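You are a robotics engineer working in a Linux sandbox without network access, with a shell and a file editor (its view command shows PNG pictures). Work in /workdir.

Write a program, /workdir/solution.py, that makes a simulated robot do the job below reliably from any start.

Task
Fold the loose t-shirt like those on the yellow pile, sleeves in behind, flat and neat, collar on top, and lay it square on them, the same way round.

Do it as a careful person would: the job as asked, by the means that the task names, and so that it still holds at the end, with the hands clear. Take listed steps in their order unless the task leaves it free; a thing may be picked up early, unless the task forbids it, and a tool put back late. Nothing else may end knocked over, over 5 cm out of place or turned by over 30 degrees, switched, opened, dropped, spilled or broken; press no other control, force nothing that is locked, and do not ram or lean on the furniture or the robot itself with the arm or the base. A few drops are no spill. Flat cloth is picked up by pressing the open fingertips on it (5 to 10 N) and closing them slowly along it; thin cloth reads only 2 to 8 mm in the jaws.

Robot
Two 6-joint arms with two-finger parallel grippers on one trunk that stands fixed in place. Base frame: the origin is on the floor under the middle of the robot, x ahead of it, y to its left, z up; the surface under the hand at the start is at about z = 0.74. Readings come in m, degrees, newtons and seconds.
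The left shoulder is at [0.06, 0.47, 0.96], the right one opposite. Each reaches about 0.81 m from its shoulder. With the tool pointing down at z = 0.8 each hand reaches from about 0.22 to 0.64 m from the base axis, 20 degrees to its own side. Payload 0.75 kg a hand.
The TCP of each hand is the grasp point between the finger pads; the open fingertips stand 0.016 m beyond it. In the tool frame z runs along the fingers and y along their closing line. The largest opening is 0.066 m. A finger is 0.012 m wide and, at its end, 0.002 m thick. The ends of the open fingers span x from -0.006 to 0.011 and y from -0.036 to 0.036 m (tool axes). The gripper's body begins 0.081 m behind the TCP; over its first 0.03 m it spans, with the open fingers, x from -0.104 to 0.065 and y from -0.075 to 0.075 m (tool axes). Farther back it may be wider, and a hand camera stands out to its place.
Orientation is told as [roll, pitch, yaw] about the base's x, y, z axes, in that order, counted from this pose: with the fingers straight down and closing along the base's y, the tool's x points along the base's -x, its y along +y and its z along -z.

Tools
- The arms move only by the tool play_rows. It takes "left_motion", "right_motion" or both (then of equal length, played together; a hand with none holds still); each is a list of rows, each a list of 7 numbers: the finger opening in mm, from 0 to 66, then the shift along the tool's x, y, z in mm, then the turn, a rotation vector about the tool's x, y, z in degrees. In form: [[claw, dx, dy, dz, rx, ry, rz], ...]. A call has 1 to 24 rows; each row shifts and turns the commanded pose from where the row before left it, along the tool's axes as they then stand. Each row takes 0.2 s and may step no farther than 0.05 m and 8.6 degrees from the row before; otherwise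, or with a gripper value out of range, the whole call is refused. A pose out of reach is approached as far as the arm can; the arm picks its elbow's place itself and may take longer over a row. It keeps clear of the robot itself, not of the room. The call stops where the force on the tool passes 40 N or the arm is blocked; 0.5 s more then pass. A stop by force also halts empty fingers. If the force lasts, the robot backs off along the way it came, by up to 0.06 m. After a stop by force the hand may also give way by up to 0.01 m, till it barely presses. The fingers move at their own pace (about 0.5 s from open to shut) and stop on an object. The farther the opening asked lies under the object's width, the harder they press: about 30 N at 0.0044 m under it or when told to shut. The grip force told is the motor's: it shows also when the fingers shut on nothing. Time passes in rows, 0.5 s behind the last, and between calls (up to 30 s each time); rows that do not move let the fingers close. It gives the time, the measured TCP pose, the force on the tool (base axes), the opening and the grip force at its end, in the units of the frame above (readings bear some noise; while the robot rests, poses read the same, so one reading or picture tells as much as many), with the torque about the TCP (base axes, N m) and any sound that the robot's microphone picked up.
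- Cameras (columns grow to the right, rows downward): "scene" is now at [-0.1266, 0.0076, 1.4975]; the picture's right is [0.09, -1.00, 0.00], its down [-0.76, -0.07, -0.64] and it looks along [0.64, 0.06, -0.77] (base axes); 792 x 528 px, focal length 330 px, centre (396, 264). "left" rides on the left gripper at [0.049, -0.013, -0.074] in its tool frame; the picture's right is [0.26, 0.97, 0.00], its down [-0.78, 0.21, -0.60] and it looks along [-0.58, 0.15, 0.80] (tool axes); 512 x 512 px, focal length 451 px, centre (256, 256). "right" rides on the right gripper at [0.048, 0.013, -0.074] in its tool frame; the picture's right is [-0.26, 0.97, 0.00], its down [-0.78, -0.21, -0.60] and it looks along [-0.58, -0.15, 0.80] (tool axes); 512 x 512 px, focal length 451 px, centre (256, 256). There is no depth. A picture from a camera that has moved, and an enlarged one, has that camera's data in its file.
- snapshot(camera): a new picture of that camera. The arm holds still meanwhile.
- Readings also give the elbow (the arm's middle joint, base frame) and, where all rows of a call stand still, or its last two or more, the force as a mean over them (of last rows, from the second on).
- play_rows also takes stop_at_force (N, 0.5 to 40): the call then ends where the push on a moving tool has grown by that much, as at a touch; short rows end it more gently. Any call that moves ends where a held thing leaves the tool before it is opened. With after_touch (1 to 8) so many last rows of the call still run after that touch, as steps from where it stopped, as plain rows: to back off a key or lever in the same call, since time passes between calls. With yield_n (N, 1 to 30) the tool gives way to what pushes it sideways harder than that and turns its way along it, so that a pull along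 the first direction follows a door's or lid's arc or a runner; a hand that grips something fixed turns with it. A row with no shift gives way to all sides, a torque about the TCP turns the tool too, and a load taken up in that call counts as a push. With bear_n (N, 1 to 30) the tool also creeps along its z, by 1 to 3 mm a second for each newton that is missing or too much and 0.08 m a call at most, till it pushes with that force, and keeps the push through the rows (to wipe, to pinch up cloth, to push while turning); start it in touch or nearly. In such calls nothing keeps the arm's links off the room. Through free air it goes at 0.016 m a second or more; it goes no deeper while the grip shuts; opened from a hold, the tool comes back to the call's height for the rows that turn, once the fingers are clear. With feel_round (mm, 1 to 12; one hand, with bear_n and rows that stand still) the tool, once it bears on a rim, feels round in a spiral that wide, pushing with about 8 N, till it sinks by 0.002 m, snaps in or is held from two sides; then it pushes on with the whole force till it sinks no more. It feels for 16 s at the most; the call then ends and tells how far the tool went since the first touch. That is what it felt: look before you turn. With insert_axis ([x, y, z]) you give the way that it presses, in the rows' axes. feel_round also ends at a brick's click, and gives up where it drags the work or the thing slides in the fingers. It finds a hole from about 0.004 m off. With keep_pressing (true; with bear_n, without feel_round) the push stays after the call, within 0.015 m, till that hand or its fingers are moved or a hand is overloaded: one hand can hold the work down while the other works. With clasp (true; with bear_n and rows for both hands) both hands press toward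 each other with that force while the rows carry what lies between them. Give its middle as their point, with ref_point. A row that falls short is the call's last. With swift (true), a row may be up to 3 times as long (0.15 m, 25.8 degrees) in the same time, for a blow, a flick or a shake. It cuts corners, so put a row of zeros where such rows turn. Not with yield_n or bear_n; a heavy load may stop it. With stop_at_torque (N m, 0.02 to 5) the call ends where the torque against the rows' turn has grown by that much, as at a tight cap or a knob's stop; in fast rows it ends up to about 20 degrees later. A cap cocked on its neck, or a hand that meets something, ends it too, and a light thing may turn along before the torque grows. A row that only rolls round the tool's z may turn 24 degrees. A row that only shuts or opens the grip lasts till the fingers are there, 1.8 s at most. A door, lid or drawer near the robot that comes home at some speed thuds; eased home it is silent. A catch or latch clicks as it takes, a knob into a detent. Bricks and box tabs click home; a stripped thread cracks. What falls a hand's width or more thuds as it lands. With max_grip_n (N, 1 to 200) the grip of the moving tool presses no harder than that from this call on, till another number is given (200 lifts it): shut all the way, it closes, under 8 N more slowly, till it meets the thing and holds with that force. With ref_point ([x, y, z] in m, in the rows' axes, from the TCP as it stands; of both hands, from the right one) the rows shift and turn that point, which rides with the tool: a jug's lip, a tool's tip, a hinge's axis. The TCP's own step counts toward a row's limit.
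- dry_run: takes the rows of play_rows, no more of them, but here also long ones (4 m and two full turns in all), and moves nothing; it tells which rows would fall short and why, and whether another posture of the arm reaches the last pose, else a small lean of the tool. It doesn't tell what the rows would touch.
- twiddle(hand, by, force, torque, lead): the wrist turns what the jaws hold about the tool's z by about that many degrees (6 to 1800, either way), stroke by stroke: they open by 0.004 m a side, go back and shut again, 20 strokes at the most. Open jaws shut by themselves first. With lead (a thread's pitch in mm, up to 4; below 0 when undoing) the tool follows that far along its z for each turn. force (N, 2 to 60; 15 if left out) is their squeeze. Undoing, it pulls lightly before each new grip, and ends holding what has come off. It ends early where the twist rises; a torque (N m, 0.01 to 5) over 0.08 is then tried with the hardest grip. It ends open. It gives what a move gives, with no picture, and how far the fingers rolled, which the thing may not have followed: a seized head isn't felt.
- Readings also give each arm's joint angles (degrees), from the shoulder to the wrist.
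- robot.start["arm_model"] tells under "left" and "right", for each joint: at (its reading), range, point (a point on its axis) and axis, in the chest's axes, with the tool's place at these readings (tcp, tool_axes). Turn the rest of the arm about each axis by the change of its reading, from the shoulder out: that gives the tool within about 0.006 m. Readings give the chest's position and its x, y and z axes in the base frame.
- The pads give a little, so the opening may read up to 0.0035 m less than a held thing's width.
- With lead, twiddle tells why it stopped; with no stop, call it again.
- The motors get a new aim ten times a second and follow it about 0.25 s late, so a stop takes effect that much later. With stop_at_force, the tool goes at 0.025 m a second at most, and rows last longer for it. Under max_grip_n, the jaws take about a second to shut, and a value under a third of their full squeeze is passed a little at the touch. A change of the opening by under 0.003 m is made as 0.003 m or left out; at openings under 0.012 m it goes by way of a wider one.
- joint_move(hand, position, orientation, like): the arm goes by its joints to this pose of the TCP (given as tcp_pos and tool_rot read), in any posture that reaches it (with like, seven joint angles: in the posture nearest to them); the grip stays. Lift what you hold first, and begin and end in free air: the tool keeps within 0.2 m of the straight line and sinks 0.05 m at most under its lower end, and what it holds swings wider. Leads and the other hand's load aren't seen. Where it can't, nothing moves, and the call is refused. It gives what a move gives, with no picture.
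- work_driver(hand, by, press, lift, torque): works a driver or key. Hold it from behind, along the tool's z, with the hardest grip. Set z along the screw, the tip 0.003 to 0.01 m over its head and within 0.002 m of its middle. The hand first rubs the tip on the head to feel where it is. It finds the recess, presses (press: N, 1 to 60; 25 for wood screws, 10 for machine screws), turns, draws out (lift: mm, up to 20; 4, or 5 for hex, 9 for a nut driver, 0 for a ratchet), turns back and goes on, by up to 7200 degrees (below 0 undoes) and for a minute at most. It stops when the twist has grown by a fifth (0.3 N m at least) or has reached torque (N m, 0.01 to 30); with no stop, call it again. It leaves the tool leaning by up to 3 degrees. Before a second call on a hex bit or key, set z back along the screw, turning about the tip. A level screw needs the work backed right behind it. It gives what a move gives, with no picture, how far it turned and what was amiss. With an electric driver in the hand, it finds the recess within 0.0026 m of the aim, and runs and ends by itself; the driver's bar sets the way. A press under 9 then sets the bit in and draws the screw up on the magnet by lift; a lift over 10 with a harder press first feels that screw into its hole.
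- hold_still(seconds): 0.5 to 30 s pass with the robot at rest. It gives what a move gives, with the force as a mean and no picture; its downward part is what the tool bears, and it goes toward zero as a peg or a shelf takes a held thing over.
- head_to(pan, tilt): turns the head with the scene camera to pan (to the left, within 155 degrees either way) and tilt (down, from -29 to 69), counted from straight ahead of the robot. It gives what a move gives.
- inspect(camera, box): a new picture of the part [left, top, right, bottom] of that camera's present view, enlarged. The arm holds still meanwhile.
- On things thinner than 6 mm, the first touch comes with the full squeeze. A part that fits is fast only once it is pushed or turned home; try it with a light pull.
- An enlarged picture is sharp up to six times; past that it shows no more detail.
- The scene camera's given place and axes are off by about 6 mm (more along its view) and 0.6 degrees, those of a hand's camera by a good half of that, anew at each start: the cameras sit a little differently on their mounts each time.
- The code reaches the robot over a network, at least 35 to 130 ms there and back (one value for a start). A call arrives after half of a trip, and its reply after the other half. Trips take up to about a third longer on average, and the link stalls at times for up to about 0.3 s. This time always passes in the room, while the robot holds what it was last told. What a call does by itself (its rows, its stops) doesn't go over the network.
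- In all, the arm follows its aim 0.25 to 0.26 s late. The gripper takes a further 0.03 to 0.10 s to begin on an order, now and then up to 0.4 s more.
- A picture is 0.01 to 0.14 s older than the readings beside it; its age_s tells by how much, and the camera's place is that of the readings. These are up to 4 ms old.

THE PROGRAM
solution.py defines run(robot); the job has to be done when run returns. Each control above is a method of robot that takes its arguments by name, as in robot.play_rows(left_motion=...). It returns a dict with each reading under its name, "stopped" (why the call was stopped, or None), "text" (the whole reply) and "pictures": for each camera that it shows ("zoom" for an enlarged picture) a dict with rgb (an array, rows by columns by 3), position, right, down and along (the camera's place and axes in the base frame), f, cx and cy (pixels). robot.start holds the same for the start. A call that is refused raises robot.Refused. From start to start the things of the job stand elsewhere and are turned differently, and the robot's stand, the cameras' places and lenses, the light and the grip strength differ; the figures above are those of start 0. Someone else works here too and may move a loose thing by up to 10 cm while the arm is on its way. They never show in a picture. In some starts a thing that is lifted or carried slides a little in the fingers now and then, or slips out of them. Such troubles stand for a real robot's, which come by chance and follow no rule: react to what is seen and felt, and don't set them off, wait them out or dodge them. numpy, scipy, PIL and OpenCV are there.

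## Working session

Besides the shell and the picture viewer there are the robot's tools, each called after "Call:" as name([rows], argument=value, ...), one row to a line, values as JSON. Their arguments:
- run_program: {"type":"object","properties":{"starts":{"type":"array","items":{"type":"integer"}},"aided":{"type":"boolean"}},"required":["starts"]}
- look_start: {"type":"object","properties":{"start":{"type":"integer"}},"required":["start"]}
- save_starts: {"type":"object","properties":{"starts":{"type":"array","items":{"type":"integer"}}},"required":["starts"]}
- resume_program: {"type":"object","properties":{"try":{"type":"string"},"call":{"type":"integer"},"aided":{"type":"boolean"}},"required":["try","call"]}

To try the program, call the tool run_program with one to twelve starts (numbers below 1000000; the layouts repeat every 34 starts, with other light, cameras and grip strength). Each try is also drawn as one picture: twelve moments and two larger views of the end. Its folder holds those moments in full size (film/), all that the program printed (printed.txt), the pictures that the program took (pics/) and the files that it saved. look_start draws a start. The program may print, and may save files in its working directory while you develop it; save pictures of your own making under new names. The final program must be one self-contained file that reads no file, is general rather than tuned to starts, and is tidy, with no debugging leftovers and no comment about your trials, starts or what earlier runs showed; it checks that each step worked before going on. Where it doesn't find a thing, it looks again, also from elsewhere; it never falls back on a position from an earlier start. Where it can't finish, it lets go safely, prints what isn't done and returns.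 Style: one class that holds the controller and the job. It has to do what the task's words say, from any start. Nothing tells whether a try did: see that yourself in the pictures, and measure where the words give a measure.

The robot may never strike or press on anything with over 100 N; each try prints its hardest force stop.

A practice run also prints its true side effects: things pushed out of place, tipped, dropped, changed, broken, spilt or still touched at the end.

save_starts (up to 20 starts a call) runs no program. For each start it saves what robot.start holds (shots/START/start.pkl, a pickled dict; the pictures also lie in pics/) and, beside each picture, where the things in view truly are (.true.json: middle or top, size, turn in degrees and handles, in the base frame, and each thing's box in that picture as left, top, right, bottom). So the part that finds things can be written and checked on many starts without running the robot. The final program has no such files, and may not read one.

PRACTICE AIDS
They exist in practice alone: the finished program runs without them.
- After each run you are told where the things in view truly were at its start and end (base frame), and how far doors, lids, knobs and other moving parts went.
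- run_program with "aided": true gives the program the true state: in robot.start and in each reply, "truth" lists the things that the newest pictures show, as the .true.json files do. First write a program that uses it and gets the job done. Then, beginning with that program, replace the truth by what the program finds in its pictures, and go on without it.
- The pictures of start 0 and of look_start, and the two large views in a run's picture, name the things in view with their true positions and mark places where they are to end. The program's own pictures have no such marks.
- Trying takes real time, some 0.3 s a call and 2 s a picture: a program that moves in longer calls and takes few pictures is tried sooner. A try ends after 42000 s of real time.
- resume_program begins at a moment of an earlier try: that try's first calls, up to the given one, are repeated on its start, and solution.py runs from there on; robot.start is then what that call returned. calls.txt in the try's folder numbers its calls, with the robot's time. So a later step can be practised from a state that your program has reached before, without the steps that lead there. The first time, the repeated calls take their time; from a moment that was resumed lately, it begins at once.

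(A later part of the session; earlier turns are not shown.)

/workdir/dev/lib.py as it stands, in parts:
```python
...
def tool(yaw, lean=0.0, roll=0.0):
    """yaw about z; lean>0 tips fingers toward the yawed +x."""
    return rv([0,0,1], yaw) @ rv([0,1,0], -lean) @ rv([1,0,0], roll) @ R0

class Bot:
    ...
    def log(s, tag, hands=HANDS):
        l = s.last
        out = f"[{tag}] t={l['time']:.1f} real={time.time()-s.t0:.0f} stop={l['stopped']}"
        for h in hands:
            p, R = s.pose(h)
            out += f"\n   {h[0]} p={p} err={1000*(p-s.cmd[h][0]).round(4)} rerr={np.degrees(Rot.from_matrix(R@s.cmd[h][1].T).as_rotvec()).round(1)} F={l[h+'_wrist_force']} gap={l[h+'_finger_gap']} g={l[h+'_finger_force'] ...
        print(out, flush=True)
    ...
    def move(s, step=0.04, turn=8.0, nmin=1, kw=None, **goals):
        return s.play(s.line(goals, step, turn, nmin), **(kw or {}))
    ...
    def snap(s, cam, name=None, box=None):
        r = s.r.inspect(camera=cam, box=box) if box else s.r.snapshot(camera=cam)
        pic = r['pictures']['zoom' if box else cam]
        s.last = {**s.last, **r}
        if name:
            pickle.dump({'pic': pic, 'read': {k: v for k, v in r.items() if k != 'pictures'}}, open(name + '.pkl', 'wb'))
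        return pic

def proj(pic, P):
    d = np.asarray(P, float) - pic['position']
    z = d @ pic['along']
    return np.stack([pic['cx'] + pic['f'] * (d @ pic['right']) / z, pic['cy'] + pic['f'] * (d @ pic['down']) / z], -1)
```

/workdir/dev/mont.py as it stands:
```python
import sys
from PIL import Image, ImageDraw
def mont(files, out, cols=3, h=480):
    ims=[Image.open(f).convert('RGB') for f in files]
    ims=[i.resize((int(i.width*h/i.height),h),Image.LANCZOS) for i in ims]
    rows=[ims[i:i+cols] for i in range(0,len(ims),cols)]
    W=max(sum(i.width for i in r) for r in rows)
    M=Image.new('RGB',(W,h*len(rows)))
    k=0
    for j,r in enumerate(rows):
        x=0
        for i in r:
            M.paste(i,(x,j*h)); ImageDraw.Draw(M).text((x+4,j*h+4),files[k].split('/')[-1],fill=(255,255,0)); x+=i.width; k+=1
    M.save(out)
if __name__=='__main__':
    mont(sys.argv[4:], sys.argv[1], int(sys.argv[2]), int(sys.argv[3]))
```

View /workdir/view/a.png

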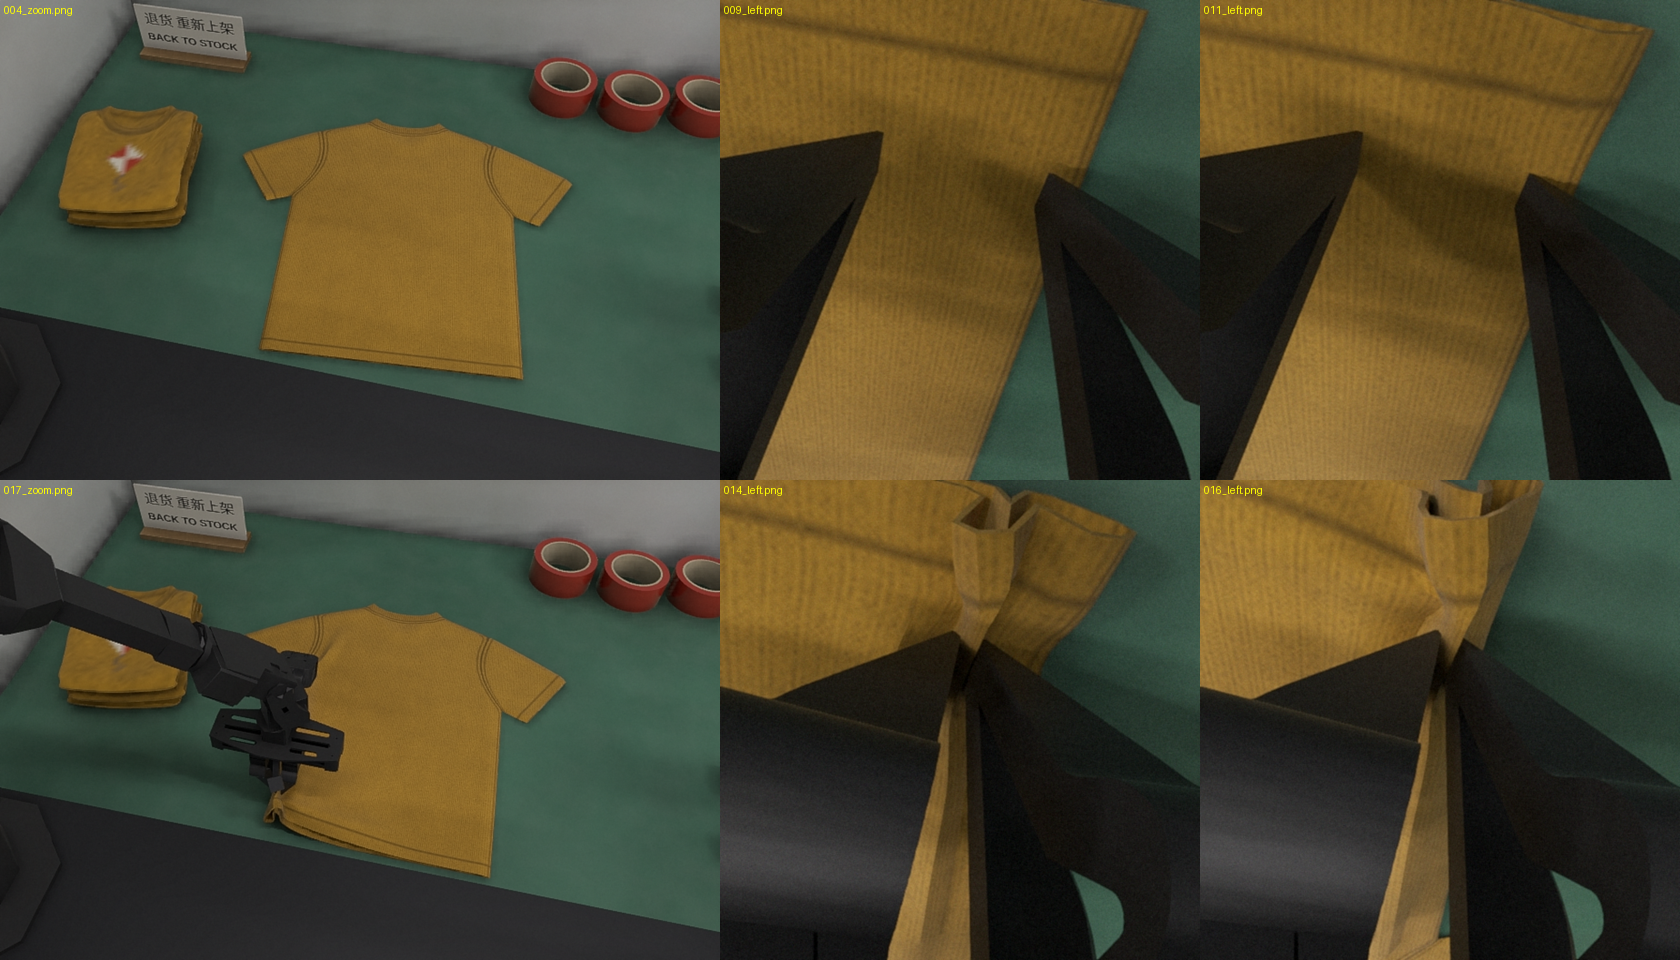

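```bash
cd /workdir/dev; which gcc g++ cc clang; cat > geo.py <<'EOF'
import pickle, numpy as np, cv2
from lib import *
def ground(pic, uv, z):
    uv=np.asarray(uv,float)
    d = pic['along'] + ((uv[...,0:1]-pic['cx'])*pic['right'] + (uv[...,1:2]-pic['cy'])*pic['down'])/pic['f']
    return pic['position'] + d*((z-pic['position'][2])/d[...,2:3])
def ortho(pic, z=0.742, x=(0.15,0.85), y=(-0.35,0.70), res=0.001, grid=True):
    xs=np.arange(x[1],x[0],-res); ys=np.arange(y[1],y[0],-res)
    X,Y=np.meshgrid(xs,ys,indexing='ij')
    uv=proj(pic,np.stack([X,Y,np.full_like(X,z)],-1)).astype(np.float32)
    im=cv2.remap(pic['rgb'],uv[...,0],uv[...,1],cv2.INTER_CUBIC)
    if grid:
        for gx in np.arange(np.ceil(x[0]*10)/10,x[1],0.1):
            for gy in np.arange(np.ceil(y[0]*10)/10,y[1],0.1):
                c=(int(round((y[1]-gy)/res)),int(round((x[1]-gx)/res)))
                cv2.drawMarker(im,c,(255,255,255),cv2.MARKER_CROSS,7,1)
        for gx in np.arange(np.ceil(x[0]*10)/10,x[1],0.1): cv2.putText(im,f'{gx:.1f}',(2,int((x[1]-gx)/res)),0,0.4,(0,255,255))
        for gy in np.arange(np.ceil(y[0]*10)/10,y[1],0.1): cv2.putText(im,f'{gy:.1f}',(int((y[1]-gy)/res),12),0,0.4,(0,255,255))
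    return im
if __name__=='__main__':
    pic=pickle.load(open('../runs/002_start0/z0.pkl','rb'))['pic']
    im=ortho(pic,x=(0.1,0.95),y=(-0.4,0.8))
    for p in [[0.234, 0.194], [0.263, -0.138], [0.616, -0.193], [0.572, 0.31],[0.681,0.066]]:
        cv2.circle(im,(int((0.8-p[1])*1000),int((0.95-p[0])*1000)),3,(255,0,255),-1)
    cv2.imwrite('../view/a.png',im[...,::-1])
    im=ortho(pic,x=(0.1,0.95),y=(-0.4,0.8),grid=False)
    hsv=cv2.cvtColor(im,cv2.COLOR_RGB2HSV)
    m=((hsv[...,0]>10)&(hsv[...,0]<32)&(hsv[...,1]>130)).astype(np.uint8)
    c=max(cv2.findContours(m,cv2.RETR_EXTERNAL,cv2.CHAIN_APPROX_NONE)[0],key=cv2.contourArea)
    a=cv2.approxPolyDP(c,2.5,True)[:,0]
    P=np.stack([0.95-a[:,1]/1000,0.8-a[:,0]/1000],-1)
    th=np.radians(5); U=np.array([np.cos(th),np.sin(th)]); V=np.array([-U[1],U[0]])
    for p in P: print(p, ((p-[0.2485,0.028])@U).round(3), ((p-[0.2485,0.028])@V).round(3))
EOF
python3 geo.py
```

```text
[ 0.615 -0.199] 0.345 -0.258
[ 0.623 -0.191] 0.354 -0.251
[ 0.669 -0.091] 0.409 -0.155
[ 0.691 -0.013] 0.437 -0.079
[0.706 0.014] 0.455 -0.054
[0.692 0.035] 0.442 -0.032
[0.686 0.061] 0.439 -0.005
[0.686 0.089] 0.441 0.023
[0.697 0.117] 0.455 0.05
[0.685 0.128] 0.444 0.062
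[0.638 0.22 ] 0.405 0.157
[0.58  0.304] 0.354 0.246
[0.571 0.311] 0.346 0.254
[0.564 0.309] 0.339 0.252
[0.488 0.252] 0.258 0.202
[0.488 0.243] 0.257 0.193
[0.502 0.219] 0.269 0.168
[0.497 0.213] 0.264 0.163
[0.246 0.191] 0.012 0.163
[0.244 0.184] 0.009 0.156
[ 0.272 -0.134] 0.009 -0.163
[ 0.527 -0.115] 0.265 -0.167
[ 0.531 -0.121] 0.268 -0.173
[ 0.521 -0.15 ] 0.256 -0.201
[ 0.526 -0.156] 0.26 -0.207which: no gcc in (/usr/local/sbin:/usr/local/bin:/usr/sbin:/usr/bin:/sbin:/bin)
which: no g++ in (/usr/local/sbin:/usr/local/bin:/usr/sbin:/usr/bin:/sbin:/bin)
which: no cc in (/usr/local/sbin:/usr/local/bin:/usr/sbin:/usr/bin:/sbin:/bin)
which: no clang in (/usr/local/sbin:/usr/local/bin:/usr/sbin:/usr/bin:/sbin:/bin)
```

View /workdir/view/a.png

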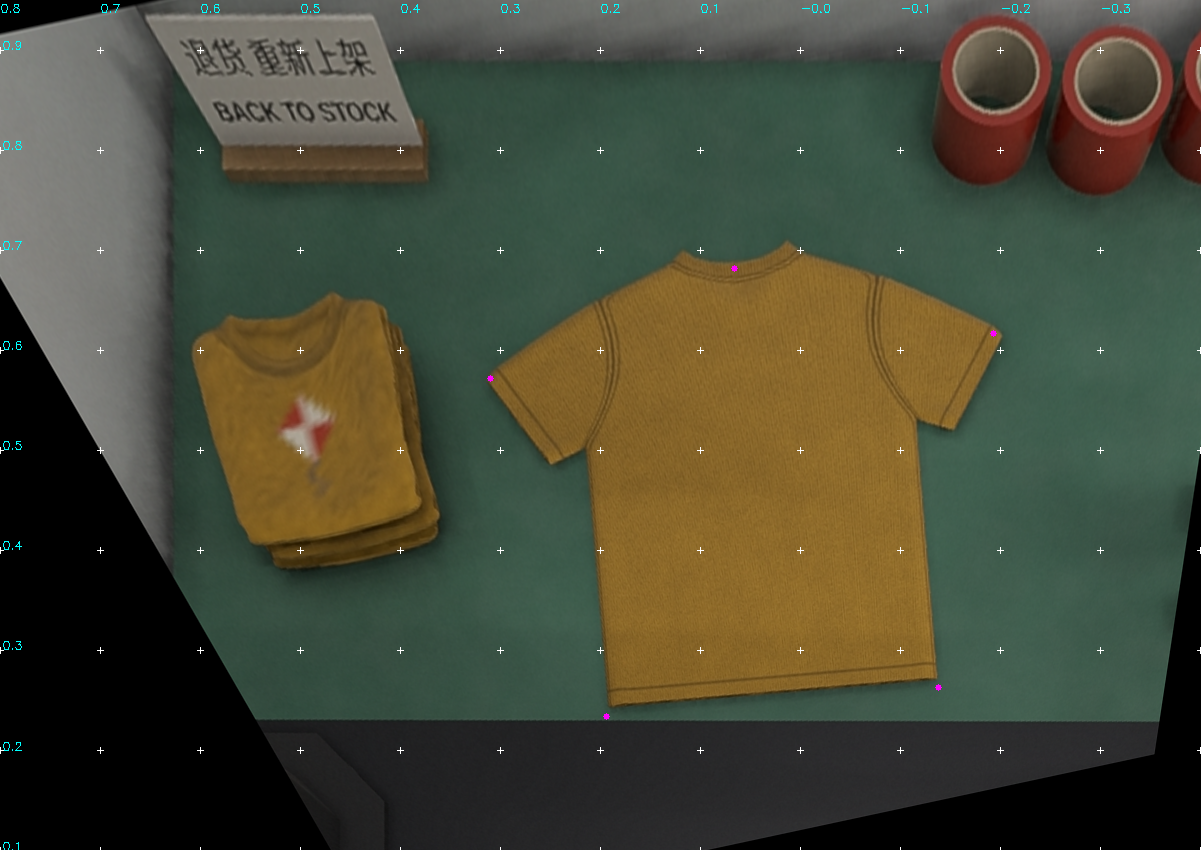

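```bash
cd /workdir/dev; cat > e2.py <<'EOF'
def dry(b,h,tip,R,tag):
    p,Q=b.cmd[h]
    q=np.array(tip)-0.016*R[:,2]
    rows=[]
    for qq,RR in ((q+[0,0,0.12],R),(q,R)):
        rows.append([30.,*map(float,Q.T@(qq-p)*1000),*map(float,np.degrees(Rot.from_matrix(Q.T@RR).as_rotvec()))]); p,Q=qq,RR
    try:
        r=b.r.dry_run(**{h+'_motion':rows}); print(tag,h,tip,'->',r['text'][:400].replace('\n',' | '))
    except Exception as e: print(tag,'EXC',e)
def run(robot):
    b = Bot(robot)
    b.move(left=([0.28,0.49,1.06], tool(0), 30), right=([0.30,-0.35,1.05], tool(0), 30))
    b.log('park')
    b.last = robot.head_to(pan=15, tilt=50)
    b.snap('scene','s0')
    for yaw,lean in ((50,30),(50,35),(90,30),(30,40),(70,30)):
        dry(b,'right',[0.265,0.18,0.735],tool(yaw,lean),f'hemL {yaw},{lean}')
    for yaw,lean in ((-40,20),(-40,25),(-85,20)):
        dry(b,'left',[0.285,-0.12,0.735],tool(yaw,lean),f'hemR {yaw},{lean}')
    for x in (0.26,0.24,0.22,0.20):
        dry(b,'left',[x,0.17,0.735],tool(0),'near0')
        dry(b,'left',[x,0.05,0.735],tool(-90),'near-90')
    dry(b,'right',[0.585,-0.165,0.735],tool(-23,0),'slR')
    dry(b,'right',[0.585,-0.165,0.735],tool(5,0),'slR')
    dry(b,'right',[0.585,-0.165,0.735],tool(-23,10),'slR')
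    dry(b,'right',[0.564,0.08,0.76],tool(47,48),'slR end')
    dry(b,'left',[0.564,0.02,0.76],tool(-42,25),'slL end')
    for x in (0.58,0.62,0.65):
        dry(b,'left',[x,0.45,0.80],tool(90),'pile+90'); dry(b,'left',[x,0.45,0.80],tool(-90),'pile-90')
    b.move(left=([0.33,0.22,0.90], tool(180-40), 66))
    b.log('look'); b.snap('left','l0'); b.snap('scene','s1')
EOF
cat lib.py e2.py > ../solution.py
```

```text
(no output)
```

Call:
run_program(starts=[0,1,2,3])

```text
start 0: the program ran to its end; ended at 11 s after 33 calls; force stops 0; side effects: none; picture: runs/003_start0/film.png
truly, at the start (base frame, m): loose t-shirt middle [0.479, 0.049, 0.742], its own corners (two of the hem, then the upper outer ends) [[0.263, -0.138, 0.742], [0.234, 0.194, 0.742], [0.572, 0.31, 0.743], [0.616, -0.193, 0.743]], the middle of its top edge [0.681, 0.066, 0.742], 100% lying open; folded t-shirt middle [0.484, 0.467, 0.792], turned -77.0 degrees; folded t-shirt middle [0.49, 0.464, 0.771], turned -76.0 degrees
truly, at the end (base frame, m): loose t-shirt middle [0.479, 0.049, 0.742], its own corners (two of the hem, then the upper outer ends) [[0.263, -0.138, 0.742], [0.234, 0.194, 0.742], [0.572, 0.31, 0.743], [0.616, -0.193, 0.743]], the middle of its top edge [0.681, 0.066, 0.742], 100% lying open; folded t-shirt middle [0.484, 0.467, 0.792], turned -77.0 degrees; folded t-shirt middle [0.49, 0.464, 0.771], turned -76.0 degrees; watch strap box middle [0.328, -0.442, 0.748], turned -86.0 degrees; folded t-shirt middle [0.494, 0.473, 0.75], turned -78.0 degrees; earphone box middle [0.428, -0.442, 0.748], turned -95.0 degrees; kraft mailer left inner wall middle [0.343, -0.587, 0.741], turned to 0.0 degrees (shut 90.0, open 0.0); kraft mailer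 left wall top middle [0.343, -0.618, 0.741], turned to 0.0 degrees (shut 90.0, open 0.0); kraft mailer left outer wall middle [0.343, -0.65, 0.741], turned to -0.0 degrees (shut 90.0, open 0.0); kraft mailer left front ear middle [0.257, -0.656, 0.741], turned to -0.0 degrees (shut 90.0, open 0.0)
truly, parts that move: kraft mailer left inner wall turns from 90 (shut) to 0 (open) degrees: 0 at the start, 0 to 0 on the way, 0 at the end; kraft mailer left wall top turns from 90 (shut) to 0 (open) degrees: 0 at the start, 0 to 0 on the way, 0 at the end; kraft mailer left outer wall turns from 90 (shut) to 0 (open) degrees: -0 at the start, -0 to -0 on the way, -0 at the end; kraft mailer left front ear turns from 90 (shut) to 0 (open) degrees: -0 at the start, -0 to -0 on the way, -0 at the end
lear posture reaches the last pose from here; it does with the tool turned by [-11.0, 11.0, 0.0] degrees about the base axes)
near-90 left [0.22, 0.05, 0.735] -> left hand would fall short: row 2 (row 2: the arm would meet the robot's body; short by 0.005 m and 0.0 degrees; no clear posture reaches the last pose from here; it does with the tool turned by [0.0, 15.0, 0.0] degrees about the base axes)
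near0 left [0.2, 0.17, 0.735] -> left hand would fall short: row 2 (row 2: the arm would meet the robot's body; short by 0.036 m and 0.0 degrees; no clear posture reaches the last pose from here; it does with the tool turned by [0.0, 15.0, 0.0] degrees about the base axes)
near-90 left [0.2, 0.05, 0.735] -> left hand would fall short: row 2 (row 2: the arm would meet the robot's body; short by 0.074 m and 0.0 degrees; no clear posture reaches the last pose from here; it does with the tool turned by [0.0, 30.0, 0.0] degrees about the base axes)
slR right [0.585, -0.165, 0.735] -> right hand would fall short: row 1, 2 (row 1: the arm is stretched; short by 0.016 m and 1.0 degrees; no clear posture reaches the last pose from here; it does with the tool turned by [6.0, -14.0, 0.0] degrees about the base axes)
slR right [0.585, -0.165, 0.735] -> right hand would fall short: row 1, 2 (row 1: the arm is stretched; short by 0.016 m and 0.0 degrees; no clear posture reaches the last pose from here; it does with the tool turned by [11.0, -10.0, 0.0] degrees about the base axes)
slR right [0.585, -0.165, 0.735] -> every row is in reach
slR end right [0.564, 0.08, 0.76] -> every row is in reach
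slL end left [0.564, 0.02, 0.76] -> every row is in reach
pile+90 left [0.58, 0.45, 0.8] -> every row is in reach
pile-90 left [0.58, 0.45, 0.8] -> every row is in reach
pile+90 left [0.62, 0.45, 0.8] -> every row is in reach
pile-90 left [0.62, 0.45, 0.8] -> every row is in reach
pile+90 left [0.65, 0.45, 0.8] -> left hand would fall short: row 1 (row 1: the arm is stretched; short by 0.013 m and 3.0 degrees; another posture of the arm reaches the last pose)
pile-90 left [0.65, 0.45, 0.8] -> left hand would fall short: row 1 (row 1: the arm is stretched; short by 0.013 m and 3.0 degrees; another posture of the arm reaches the last pose)
[look] t=10.8 real=36 stop=None
   l p=[0.3258 0.2347 0.9097] err=[-4.2 14.7  9.7] rerr=[-0.5  0.2 -6.2] F=[-2.8, 3.4, -0.1] gap=0.064 g=0.1
   r p=[ 0.2986 -0.3496  1.0467] err=[-1.4  0.4 -3.3] rerr=[0.5 0.8 0.1] F=[2.3, 1.6, 1.4] gap=0.0301 g=0.0

start 1: the program ran to its end; ended at 12 s after 33 calls; force stops 0; side effects: none; picture: runs/003_start1/film.png
truly, at the start (base frame, m): loose t-shirt middle [0.479, 0.049, 0.742], its own corners (two of the hem, then the upper outer ends) [[0.263, -0.138, 0.742], [0.234, 0.194, 0.742], [0.572, 0.31, 0.743], [0.616, -0.193, 0.743]], the middle of its top edge [0.681, 0.066, 0.742], 100% lying open; folded t-shirt middle [0.481, 0.433, 0.792], turned -86.0 degrees; folded t-shirt middle [0.487, 0.43, 0.771], turned -85.0 degrees; watch strap box middle [0.328, -0.442, 0.748], turned -86.0 degrees; earphone box middle [0.428, -0.442, 0.748], turned -95.0 degrees; folded t-shirt middle [0.493, 0.434, 0.75], turned -88.0 degrees
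truly, at the end (base frame, m): loose t-shirt middle [0.479, 0.049, 0.742], its own corners (two of the hem, then the upper outer ends) [[0.263, -0.138, 0.742], [0.234, 0.194, 0.742], [0.572, 0.31, 0.743], [0.616, -0.193, 0.743]], the middle of its top edge [0.681, 0.066, 0.742], 100% lying open; folded t-shirt middle [0.481, 0.433, 0.792], turned -86.0 degrees; folded t-shirt middle [0.487, 0.43, 0.771], turned -85.0 degrees; folded t-shirt middle [0.493, 0.434, 0.75], turned -88.0 degrees; watch strap box middle [0.328, -0.442, 0.748], turned -86.0 degrees; earphone box middle [0.428, -0.442, 0.748], turned -95.0 degrees; kraft mailer left inner wall middle [0.343, -0.587, 0.741], turned to 0.0 degrees (shut 90.0, open 0.0); kraft mailer left wall top middle [0.343, -0.618, 0.741], turned to 0.0 degrees (shut 90.0, open 0.0); kraft mailer left outer wall middle [0.343, -0.65, 0.741], turned to -0.0 degrees (shut 90.0, open 0.0)
truly, parts that move: kraft mailer left inner wall turns from 90 (shut) to 0 (open) degrees: 0 at the start, 0 to 0 on the way, 0 at the end; kraft mailer left wall top turns from 90 (shut) to 0 (open) degrees: 0 at the start, 0 to 0 on the way, 0 at the end; kraft mailer left outer wall turns from 90 (shut) to 0 (open) degrees: -0 at the start, -0 to -0 on the way, -0 at the end; kraft mailer left front ear turns from 90 (shut) to 0 (open) degrees: -0 at the start, -0 to -0 on the way, -0 at the end
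ar posture reaches the last pose from here; it does with the tool turned by [-11.0, 11.0, 0.0] degrees about the base axes)
near-90 left [0.22, 0.05, 0.735] -> left hand would fall short: row 2 (row 2: the arm would meet the robot's body; short by 0.004 m and 0.0 degrees; no clear posture reaches the last pose from here; it does with the tool turned by [0.0, 15.0, 0.0] degrees about the base axes)
near0 left [0.2, 0.17, 0.735] -> left hand would fall short: row 2 (row 2: the arm would meet the robot's body; short by 0.036 m and 0.0 degrees; no clear posture reaches the last pose from here; it does with the tool turned by [0.0, 15.0, 0.0] degrees about the base axes)
near-90 left [0.2, 0.05, 0.735] -> left hand would fall short: row 2 (row 2: the arm would meet the robot's body; short by 0.073 m and 0.0 degrees; no clear posture reaches the last pose from here; it does with the tool turned by [0.0, 30.0, -1.0] degrees about the base axes)
slR right [0.585, -0.165, 0.735] -> right hand would fall short: row 1, 2 (row 1: the arm is stretched; short by 0.016 m and 1.0 degrees; no clear posture reaches the last pose from here; it does with the tool turned by [6.0, -14.0, 0.0] degrees about the base axes)
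slR right [0.585, -0.165, 0.735] -> right hand would fall short: row 1, 2 (row 1: the arm is stretched; short by 0.016 m and 0.0 degrees; no clear posture reaches the last pose from here; it does with the tool turned by [11.0, -10.0, 0.0] degrees about the base axes)
slR right [0.585, -0.165, 0.735] -> every row is in reach
slR end right [0.564, 0.08, 0.76] -> every row is in reach
slL end left [0.564, 0.02, 0.76] -> every row is in reach
pile+90 left [0.58, 0.45, 0.8] -> every row is in reach
pile-90 left [0.58, 0.45, 0.8] -> every row is in reach
pile+90 left [0.62, 0.45, 0.8] -> every row is in reach
pile-90 left [0.62, 0.45, 0.8] -> every row is in reach
pile+90 left [0.65, 0.45, 0.8] -> left hand would fall short: row 1 (row 1: the arm is stretched; short by 0.013 m and 3.0 degrees; another posture of the arm reaches the last pose)
pile-90 left [0.65, 0.45, 0.8] -> left hand would fall short: row 1 (row 1: the arm is stretched; short by 0.013 m and 3.0 degrees; another posture of the arm reaches the last pose)
[look] t=11.1 real=38 stop=None
   l p=[0.3269 0.233  0.9086] err=[-3.1 13.   8.6] rerr=[-0.4  0.2 -5.9] F=[-3.6, 3.9, 0.4] gap=0.0636 g=0.0
   r p=[ 0.3023 -0.3496  1.0464] err=[ 2.3  0.4 -3.6] rerr=[ 0.3  0.6 -0.1] F=[3.0, 1.2, 0.8] gap=0.03 g=0.0

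start 2: the program ran to its end; ended at 13 s after 33 calls; force stops 0; side effects: none; picture: runs/003_start2/film.png
truly, at the start (base frame, m): loose t-shirt middle [0.479, 0.049, 0.742], its own corners (two of the hem, then the upper outer ends) [[0.263, -0.138, 0.742], [0.234, 0.194, 0.742], [0.572, 0.31, 0.743], [0.616, -0.193, 0.743]], the middle of its top edge [0.681, 0.066, 0.742], 100% lying open; folded t-shirt middle [0.478, 0.44, 0.792], turned -89.0 degrees; folded t-shirt middle [0.485, 0.434, 0.771], turned -88.0 degrees; watch strap box middle [0.328, -0.442, 0.748], turned -86.0 degrees; earphone box middle [0.428, -0.442, 0.748], turned -95.0 degrees; folded t-shirt middle [0.487, 0.438, 0.75], turned -91.0 degrees
truly, at the end (base frame, m): loose t-shirt middle [0.479, 0.049, 0.742], its own corners (two of the hem, then the upper outer ends) [[0.263, -0.138, 0.742], [0.234, 0.194, 0.742], [0.572, 0.31, 0.743], [0.616, -0.193, 0.743]], the middle of its top edge [0.681, 0.066, 0.742], 100% lying open; folded t-shirt middle [0.478, 0.44, 0.792], turned -89.0 degrees; folded t-shirt middle [0.485, 0.434, 0.771], turned -88.0 degrees; folded t-shirt middle [0.487, 0.438, 0.75], turned -91.0 degrees; watch strap box middle [0.328, -0.442, 0.748], turned -86.0 degrees; earphone box middle [0.428, -0.442, 0.748], turned -95.0 degrees; kraft mailer left inner wall middle [0.343, -0.587, 0.741], turned to 0.0 degrees (shut 90.0, open 0.0); kraft mailer left wall top middle [0.343, -0.618, 0.741], turned to 0.0 degrees (shut 90.0, open 0.0); kraft mailer left outer wall middle [0.343, -0.65, 0.741], turned to -0.0 degrees (shut 90.0, open 0.0); kraft mailer left front ear middle [0.257, -0.656, 0.741], turned to -0.0 degrees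 (shut 90.0, open 0.0)
truly, parts that move: kraft mailer left inner wall turns from 90 (shut) to 0 (open) degrees: 0 at the start, 0 to 0 on the way, 0 at the end; kraft mailer left wall top turns from 90 (shut) to 0 (open) degrees: 0 at the start, 0 to 0 on the way, 0 at the end; kraft mailer left outer wall turns from 90 (shut) to 0 (open) degrees: -0 at the start, -0 to -0 on the way, -0 at the end; kraft mailer left front ear turns from 90 (shut) to 0 (open) degrees: -0 at the start, -0 to -0 on the way, -0 at the end
ear posture reaches the last pose from here; it does with the tool turned by [-11.0, 11.0, 0.0] degrees about the base axes)
near-90 left [0.22, 0.05, 0.735] -> left hand would fall short: row 2 (row 2: the arm would meet the robot's body; short by 0.006 m and 0.0 degrees; no clear posture reaches the last pose from here; it does with the tool turned by [0.0, 15.0, 0.0] degrees about the base axes)
near0 left [0.2, 0.17, 0.735] -> left hand would fall short: row 2 (row 2: the arm would meet the robot's body; short by 0.036 m and 0.0 degrees; no clear posture reaches the last pose from here; it does with the tool turned by [0.0, 15.0, 0.0] degrees about the base axes)
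near-90 left [0.2, 0.05, 0.735] -> left hand would fall short: row 2 (row 2: the arm would meet the robot's body; short by 0.073 m and 0.0 degrees; no clear posture reaches the last pose from here; it does with the tool turned by [0.0, 30.0, 0.0] degrees about the base axes)
slR right [0.585, -0.165, 0.735] -> right hand would fall short: row 1, 2 (row 1: the arm is stretched; short by 0.016 m and 1.0 degrees; no clear posture reaches the last pose from here; it does with the tool turned by [6.0, -14.0, 0.0] degrees about the base axes)
slR right [0.585, -0.165, 0.735] -> right hand would fall short: row 1, 2 (row 1: the arm is stretched; short by 0.016 m and 0.0 degrees; no clear posture reaches the last pose from here; it does with the tool turned by [11.0, -10.0, 0.0] degrees about the base axes)
slR right [0.585, -0.165, 0.735] -> every row is in reach
slR end right [0.564, 0.08, 0.76] -> every row is in reach
slL end left [0.564, 0.02, 0.76] -> every row is in reach
pile+90 left [0.58, 0.45, 0.8] -> every row is in reach
pile-90 left [0.58, 0.45, 0.8] -> every row is in reach
pile+90 left [0.62, 0.45, 0.8] -> every row is in reach
pile-90 left [0.62, 0.45, 0.8] -> every row is in reach
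pile+90 left [0.65, 0.45, 0.8] -> left hand would fall short: row 1 (row 1: the arm is stretched; short by 0.013 m and 3.0 degrees; another posture of the arm reaches the last pose)
pile-90 left [0.65, 0.45, 0.8] -> left hand would fall short: row 1 (row 1: the arm is stretched; short by 0.013 m and 3.0 degrees; another posture of the arm reaches the last pose)
[look] t=12.3 real=34 stop=None
   l p=[0.3264 0.2347 0.9082] err=[-3.6 14.7  8.2] rerr=[-0.5  0.2 -6.4] F=[-4.0, 3.7, -0.9] gap=0.064 g=0.0
   r p=[ 0.3007 -0.349   1.0469] err=[ 0.7  1.  -3.1] rerr=[ 0.3  0.4 -0.1] F=[2.4, 1.4, 0.3] gap=0.03 g=0.1

start 3: the program ran to its end; ended at 11 s after 33 calls; force stops 0; side effects: none; picture: runs/003_start3/film.png
truly, at the start (base frame, m): loose t-shirt middle [0.479, 0.049, 0.742], its own corners (two of the hem, then the upper outer ends) [[0.263, -0.138, 0.742], [0.234, 0.194, 0.742], [0.572, 0.31, 0.743], [0.616, -0.193, 0.743]], the middle of its top edge [0.681, 0.066, 0.742], 100% lying open; folded t-shirt middle [0.472, 0.479, 0.792], turned -103.0 degrees; folded t-shirt middle [0.473, 0.466, 0.771], turned -102.0 degrees
truly, at the end (base frame, m): loose t-shirt middle [0.479, 0.049, 0.742], its own corners (two of the hem, then the upper outer ends) [[0.263, -0.138, 0.742], [0.234, 0.194, 0.742], [0.572, 0.31, 0.743], [0.616, -0.193, 0.743]], the middle of its top edge [0.681, 0.066, 0.742], 100% lying open; folded t-shirt middle [0.472, 0.479, 0.792], turned -103.0 degrees; watch strap box middle [0.328, -0.442, 0.748], turned -86.0 degrees; folded t-shirt middle [0.473, 0.466, 0.771], turned -102.0 degrees; folded t-shirt middle [0.48, 0.472, 0.75], turned -105.0 degrees; earphone box middle [0.428, -0.442, 0.748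], turned -95.0 degrees; kraft mailer left inner wall middle [0.343, -0.587, 0.741], turned to 0.0 degrees (shut 90.0, open 0.0); kraft mailer left wall top middle [0.343, -0.618, 0.741], turned to 0.0 degrees (shut 90.0, open 0.0); kraft mailer left outer wall middle [0.343, -0.65, 0.741], turned to -0.0 degrees (shut 90.0, open 0.0); kraft mailer left front ear middle [0.257, -0.656, 0.741], turned to -0.0 degrees (shut 90.0, open 0.0)
truly, parts that move: kraft mailer left inner wall turns from 90 (shut) to 0 (open) degrees: 0 at the start, 0 to 0 on the way, 0 at the end; kraft mailer left wall top turns from 90 (shut) to 0 (open) degrees: 0 at the start, 0 to 0 on the way, 0 at the end; kraft mailer left outer wall turns from 90 (shut) to 0 (open) degrees: -0 at the start, -0 to -0 on the way, -0 at the end; kraft mailer left front ear turns from 90 (shut) to 0 (open) degrees: -0 at the start, -0 to -0 on the way, -0 at the end
posture reaches the last pose from here; it does with the tool turned by [-11.0, 11.0, 0.0] degrees about the base axes)
near-90 left [0.22, 0.05, 0.735] -> left hand would fall short: row 2 (row 2: the arm would meet the robot's body; short by 0.004 m and 0.0 degrees; no clear posture reaches the last pose from here; it does with the tool turned by [0.0, 15.0, 0.0] degrees about the base axes)
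near0 left [0.2, 0.17, 0.735] -> left hand would fall short: row 2 (row 2: the arm would meet the robot's body; short by 0.036 m and 0.0 degrees; no clear posture reaches the last pose from here; it does with the tool turned by [0.0, 15.0, 0.0] degrees about the base axes)
near-90 left [0.2, 0.05, 0.735] -> left hand would fall short: row 2 (row 2: the arm would meet the robot's body; short by 0.073 m and 0.0 degrees; no clear posture reaches the last pose from here; it does with the tool turned by [0.0, 30.0, -1.0] degrees about the base axes)
slR right [0.585, -0.165, 0.735] -> right hand would fall short: row 1, 2 (row 1: the arm is stretched; short by 0.017 m and 1.0 degrees; no clear posture reaches the last pose from here; it does with the tool turned by [6.0, -14.0, 0.0] degrees about the base axes)
slR right [0.585, -0.165, 0.735] -> right hand would fall short: row 1, 2 (row 1: the arm is stretched; short by 0.017 m and 0.0 degrees; no clear posture reaches the last pose from here; it does with the tool turned by [11.0, -10.0, 0.0] degrees about the base axes)
slR right [0.585, -0.165, 0.735] -> every row is in reach
slR end right [0.564, 0.08, 0.76] -> every row is in reach
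slL end left [0.564, 0.02, 0.76] -> every row is in reach
pile+90 left [0.58, 0.45, 0.8] -> every row is in reach
pile-90 left [0.58, 0.45, 0.8] -> every row is in reach
pile+90 left [0.62, 0.45, 0.8] -> every row is in reach
pile-90 left [0.62, 0.45, 0.8] -> every row is in reach
pile+90 left [0.65, 0.45, 0.8] -> left hand would fall short: row 1 (row 1: the arm is stretched; short by 0.013 m and 3.0 degrees; another posture of the arm reaches the last pose)
pile-90 left [0.65, 0.45, 0.8] -> left hand would fall short: row 1 (row 1: the arm is stretched; short by 0.013 m and 3.0 degrees; another posture of the arm reaches the last pose)
[look] t=10.5 real=34 stop=None
   l p=[0.3259 0.2338 0.9102] err=[-4.1 13.8 10.2] rerr=[-0.4 -0.  -6.2] F=[-3.5, 3.5, -0.1] gap=0.0641 g=0.1
   r p=[ 0.3014 -0.35    1.0464] err=[ 1.4  0.  -3.6] rerr=[ 0.4  0.5 -0.2] F=[2.6, 1.7, 0.7] gap=0.0299 g=0.0
```

```bash
cd /workdir; ls -la --time-style=full-iso runs/*/printed.txt; grep real= runs/00[3-9]*/printed.txt
```

```text
-rw-r--r-- 1 agent agent 8565 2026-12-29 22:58:58.373248338 +0000 runs/002_start0/printed.txt
-rw-r--r-- 1 agent agent 4574 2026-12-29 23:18:22.022912114 +0000 runs/003_start0/printed.txt
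-rw-r--r-- 1 agent agent 4576 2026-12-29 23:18:24.034912023 +0000 runs/003_start1/printed.txt
-rw-r--r-- 1 agent agent 4575 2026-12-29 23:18:20.094912200 +0000 runs/003_start2/printed.txt
-rw-r--r-- 1 agent agent 4663 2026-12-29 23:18:19.206912240 +0000 runs/003_start3/printed.txt
runs/003_start0/printed.txt:[park] t=2.2 real=5 stop=None
runs/003_start0/printed.txt:[look] t=10.8 real=36 stop=None
runs/003_start1/printed.txt:[park] t=2.4 real=5 stop=None
runs/003_start1/printed.txt:[look] t=11.1 real=38 stop=None
runs/003_start2/printed.txt:[park] t=2.5 real=5 stop=None
runs/003_start2/printed.txt:[look] t=12.3 real=34 stop=None
runs/003_start3/printed.txt:[park] t=2.4 real=6 stop=None
runs/003_start3/printed.txt:[look] t=10.5 real=34 stop=None
```

```bash
cd /workdir; grep -E "^(hem|near)" runs/003_start0/printed.txt | cut -c1-190; P=runs/003_start0/pics; ls $P; python3 dev/mont.py view/a.png 3 480 $P/003_scene.png $P/*4_left.png $P/*5_scene.png 2>&1 | tail -1
```

```text
hemL 50,30 right [0.265, 0.18, 0.735] -> right hand would fall short: row 2 (row 2: the arm would meet the robot's body; short by 0.019 m and 0.0 degrees; no clear posture reaches the last p
hemL 50,35 right [0.265, 0.18, 0.735] -> right hand would fall short: row 2 (row 2: the arm would meet the robot's body; short by 0.025 m and 0.0 degrees; no clear posture reaches the last p
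hemL 90,30 right [0.265, 0.18, 0.735] -> every row is in reach
hemL 30,40 right [0.265, 0.18, 0.735] -> right hand would fall short: row 2 (row 2: the arm would meet the robot's body; short by 0.057 m and 0.0 degrees; no clear posture reaches the last p
hemL 70,30 right [0.265, 0.18, 0.735] -> right hand would fall short: row 2 (row 2: the arm would meet the robot's body; short by 0.013 m and 0.0 degrees; no clear posture reaches the last p
hemR -40,20 left [0.285, -0.12, 0.735] -> every row is in reach
hemR -40,25 left [0.285, -0.12, 0.735] -> every row is in reach
hemR -85,20 left [0.285, -0.12, 0.735] -> every row is in reach
near0 left [0.26, 0.17, 0.735] -> every row is in reach
near-90 left [0.26, 0.05, 0.735] -> every row is in reach
near0 left [0.24, 0.17, 0.735] -> every row is in reach
near-90 left [0.24, 0.05, 0.735] -> left hand would fall short: row 2 (row 2: the arm would meet the robot's body; short by 0.005 m and 0.0 degrees; no clear posture reaches the last pose fr
near0 left [0.22, 0.17, 0.735] -> left hand would fall short: row 2 (row 2: the arm would meet the robot's body; short by 0.011 m and 0.0 degrees; no clear posture reaches the last pose from
near-90 left [0.22, 0.05, 0.735] -> left hand would fall short: row 2 (row 2: the arm would meet the robot's body; short by 0.005 m and 0.0 degrees; no clear posture reaches the last pose fr
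near0 left [0.2, 0.17, 0.735] -> left hand would fall short: row 2 (row 2: the arm would meet the robot's body; short by 0.036 m and 0.0 degrees; no clear posture reaches the last pose from 
near-90 left [0.2, 0.05, 0.735] -> left hand would fall short: row 2 (row 2: the arm would meet the robot's body; short by 0.074 m and 0.0 degrees; no clear posture reaches the last pose fro
000_left.json
000_left.png
000_right.json
000_right.png
000_scene.json
000_scene.png
003_scene.json
003_scene.png
033_left.json
033_left.png
034_scene.json
034_scene.png
FileNotFoundError: [Errno 2] No such file or directory: 'runs/003_start0/pics/*4_left.png'
```

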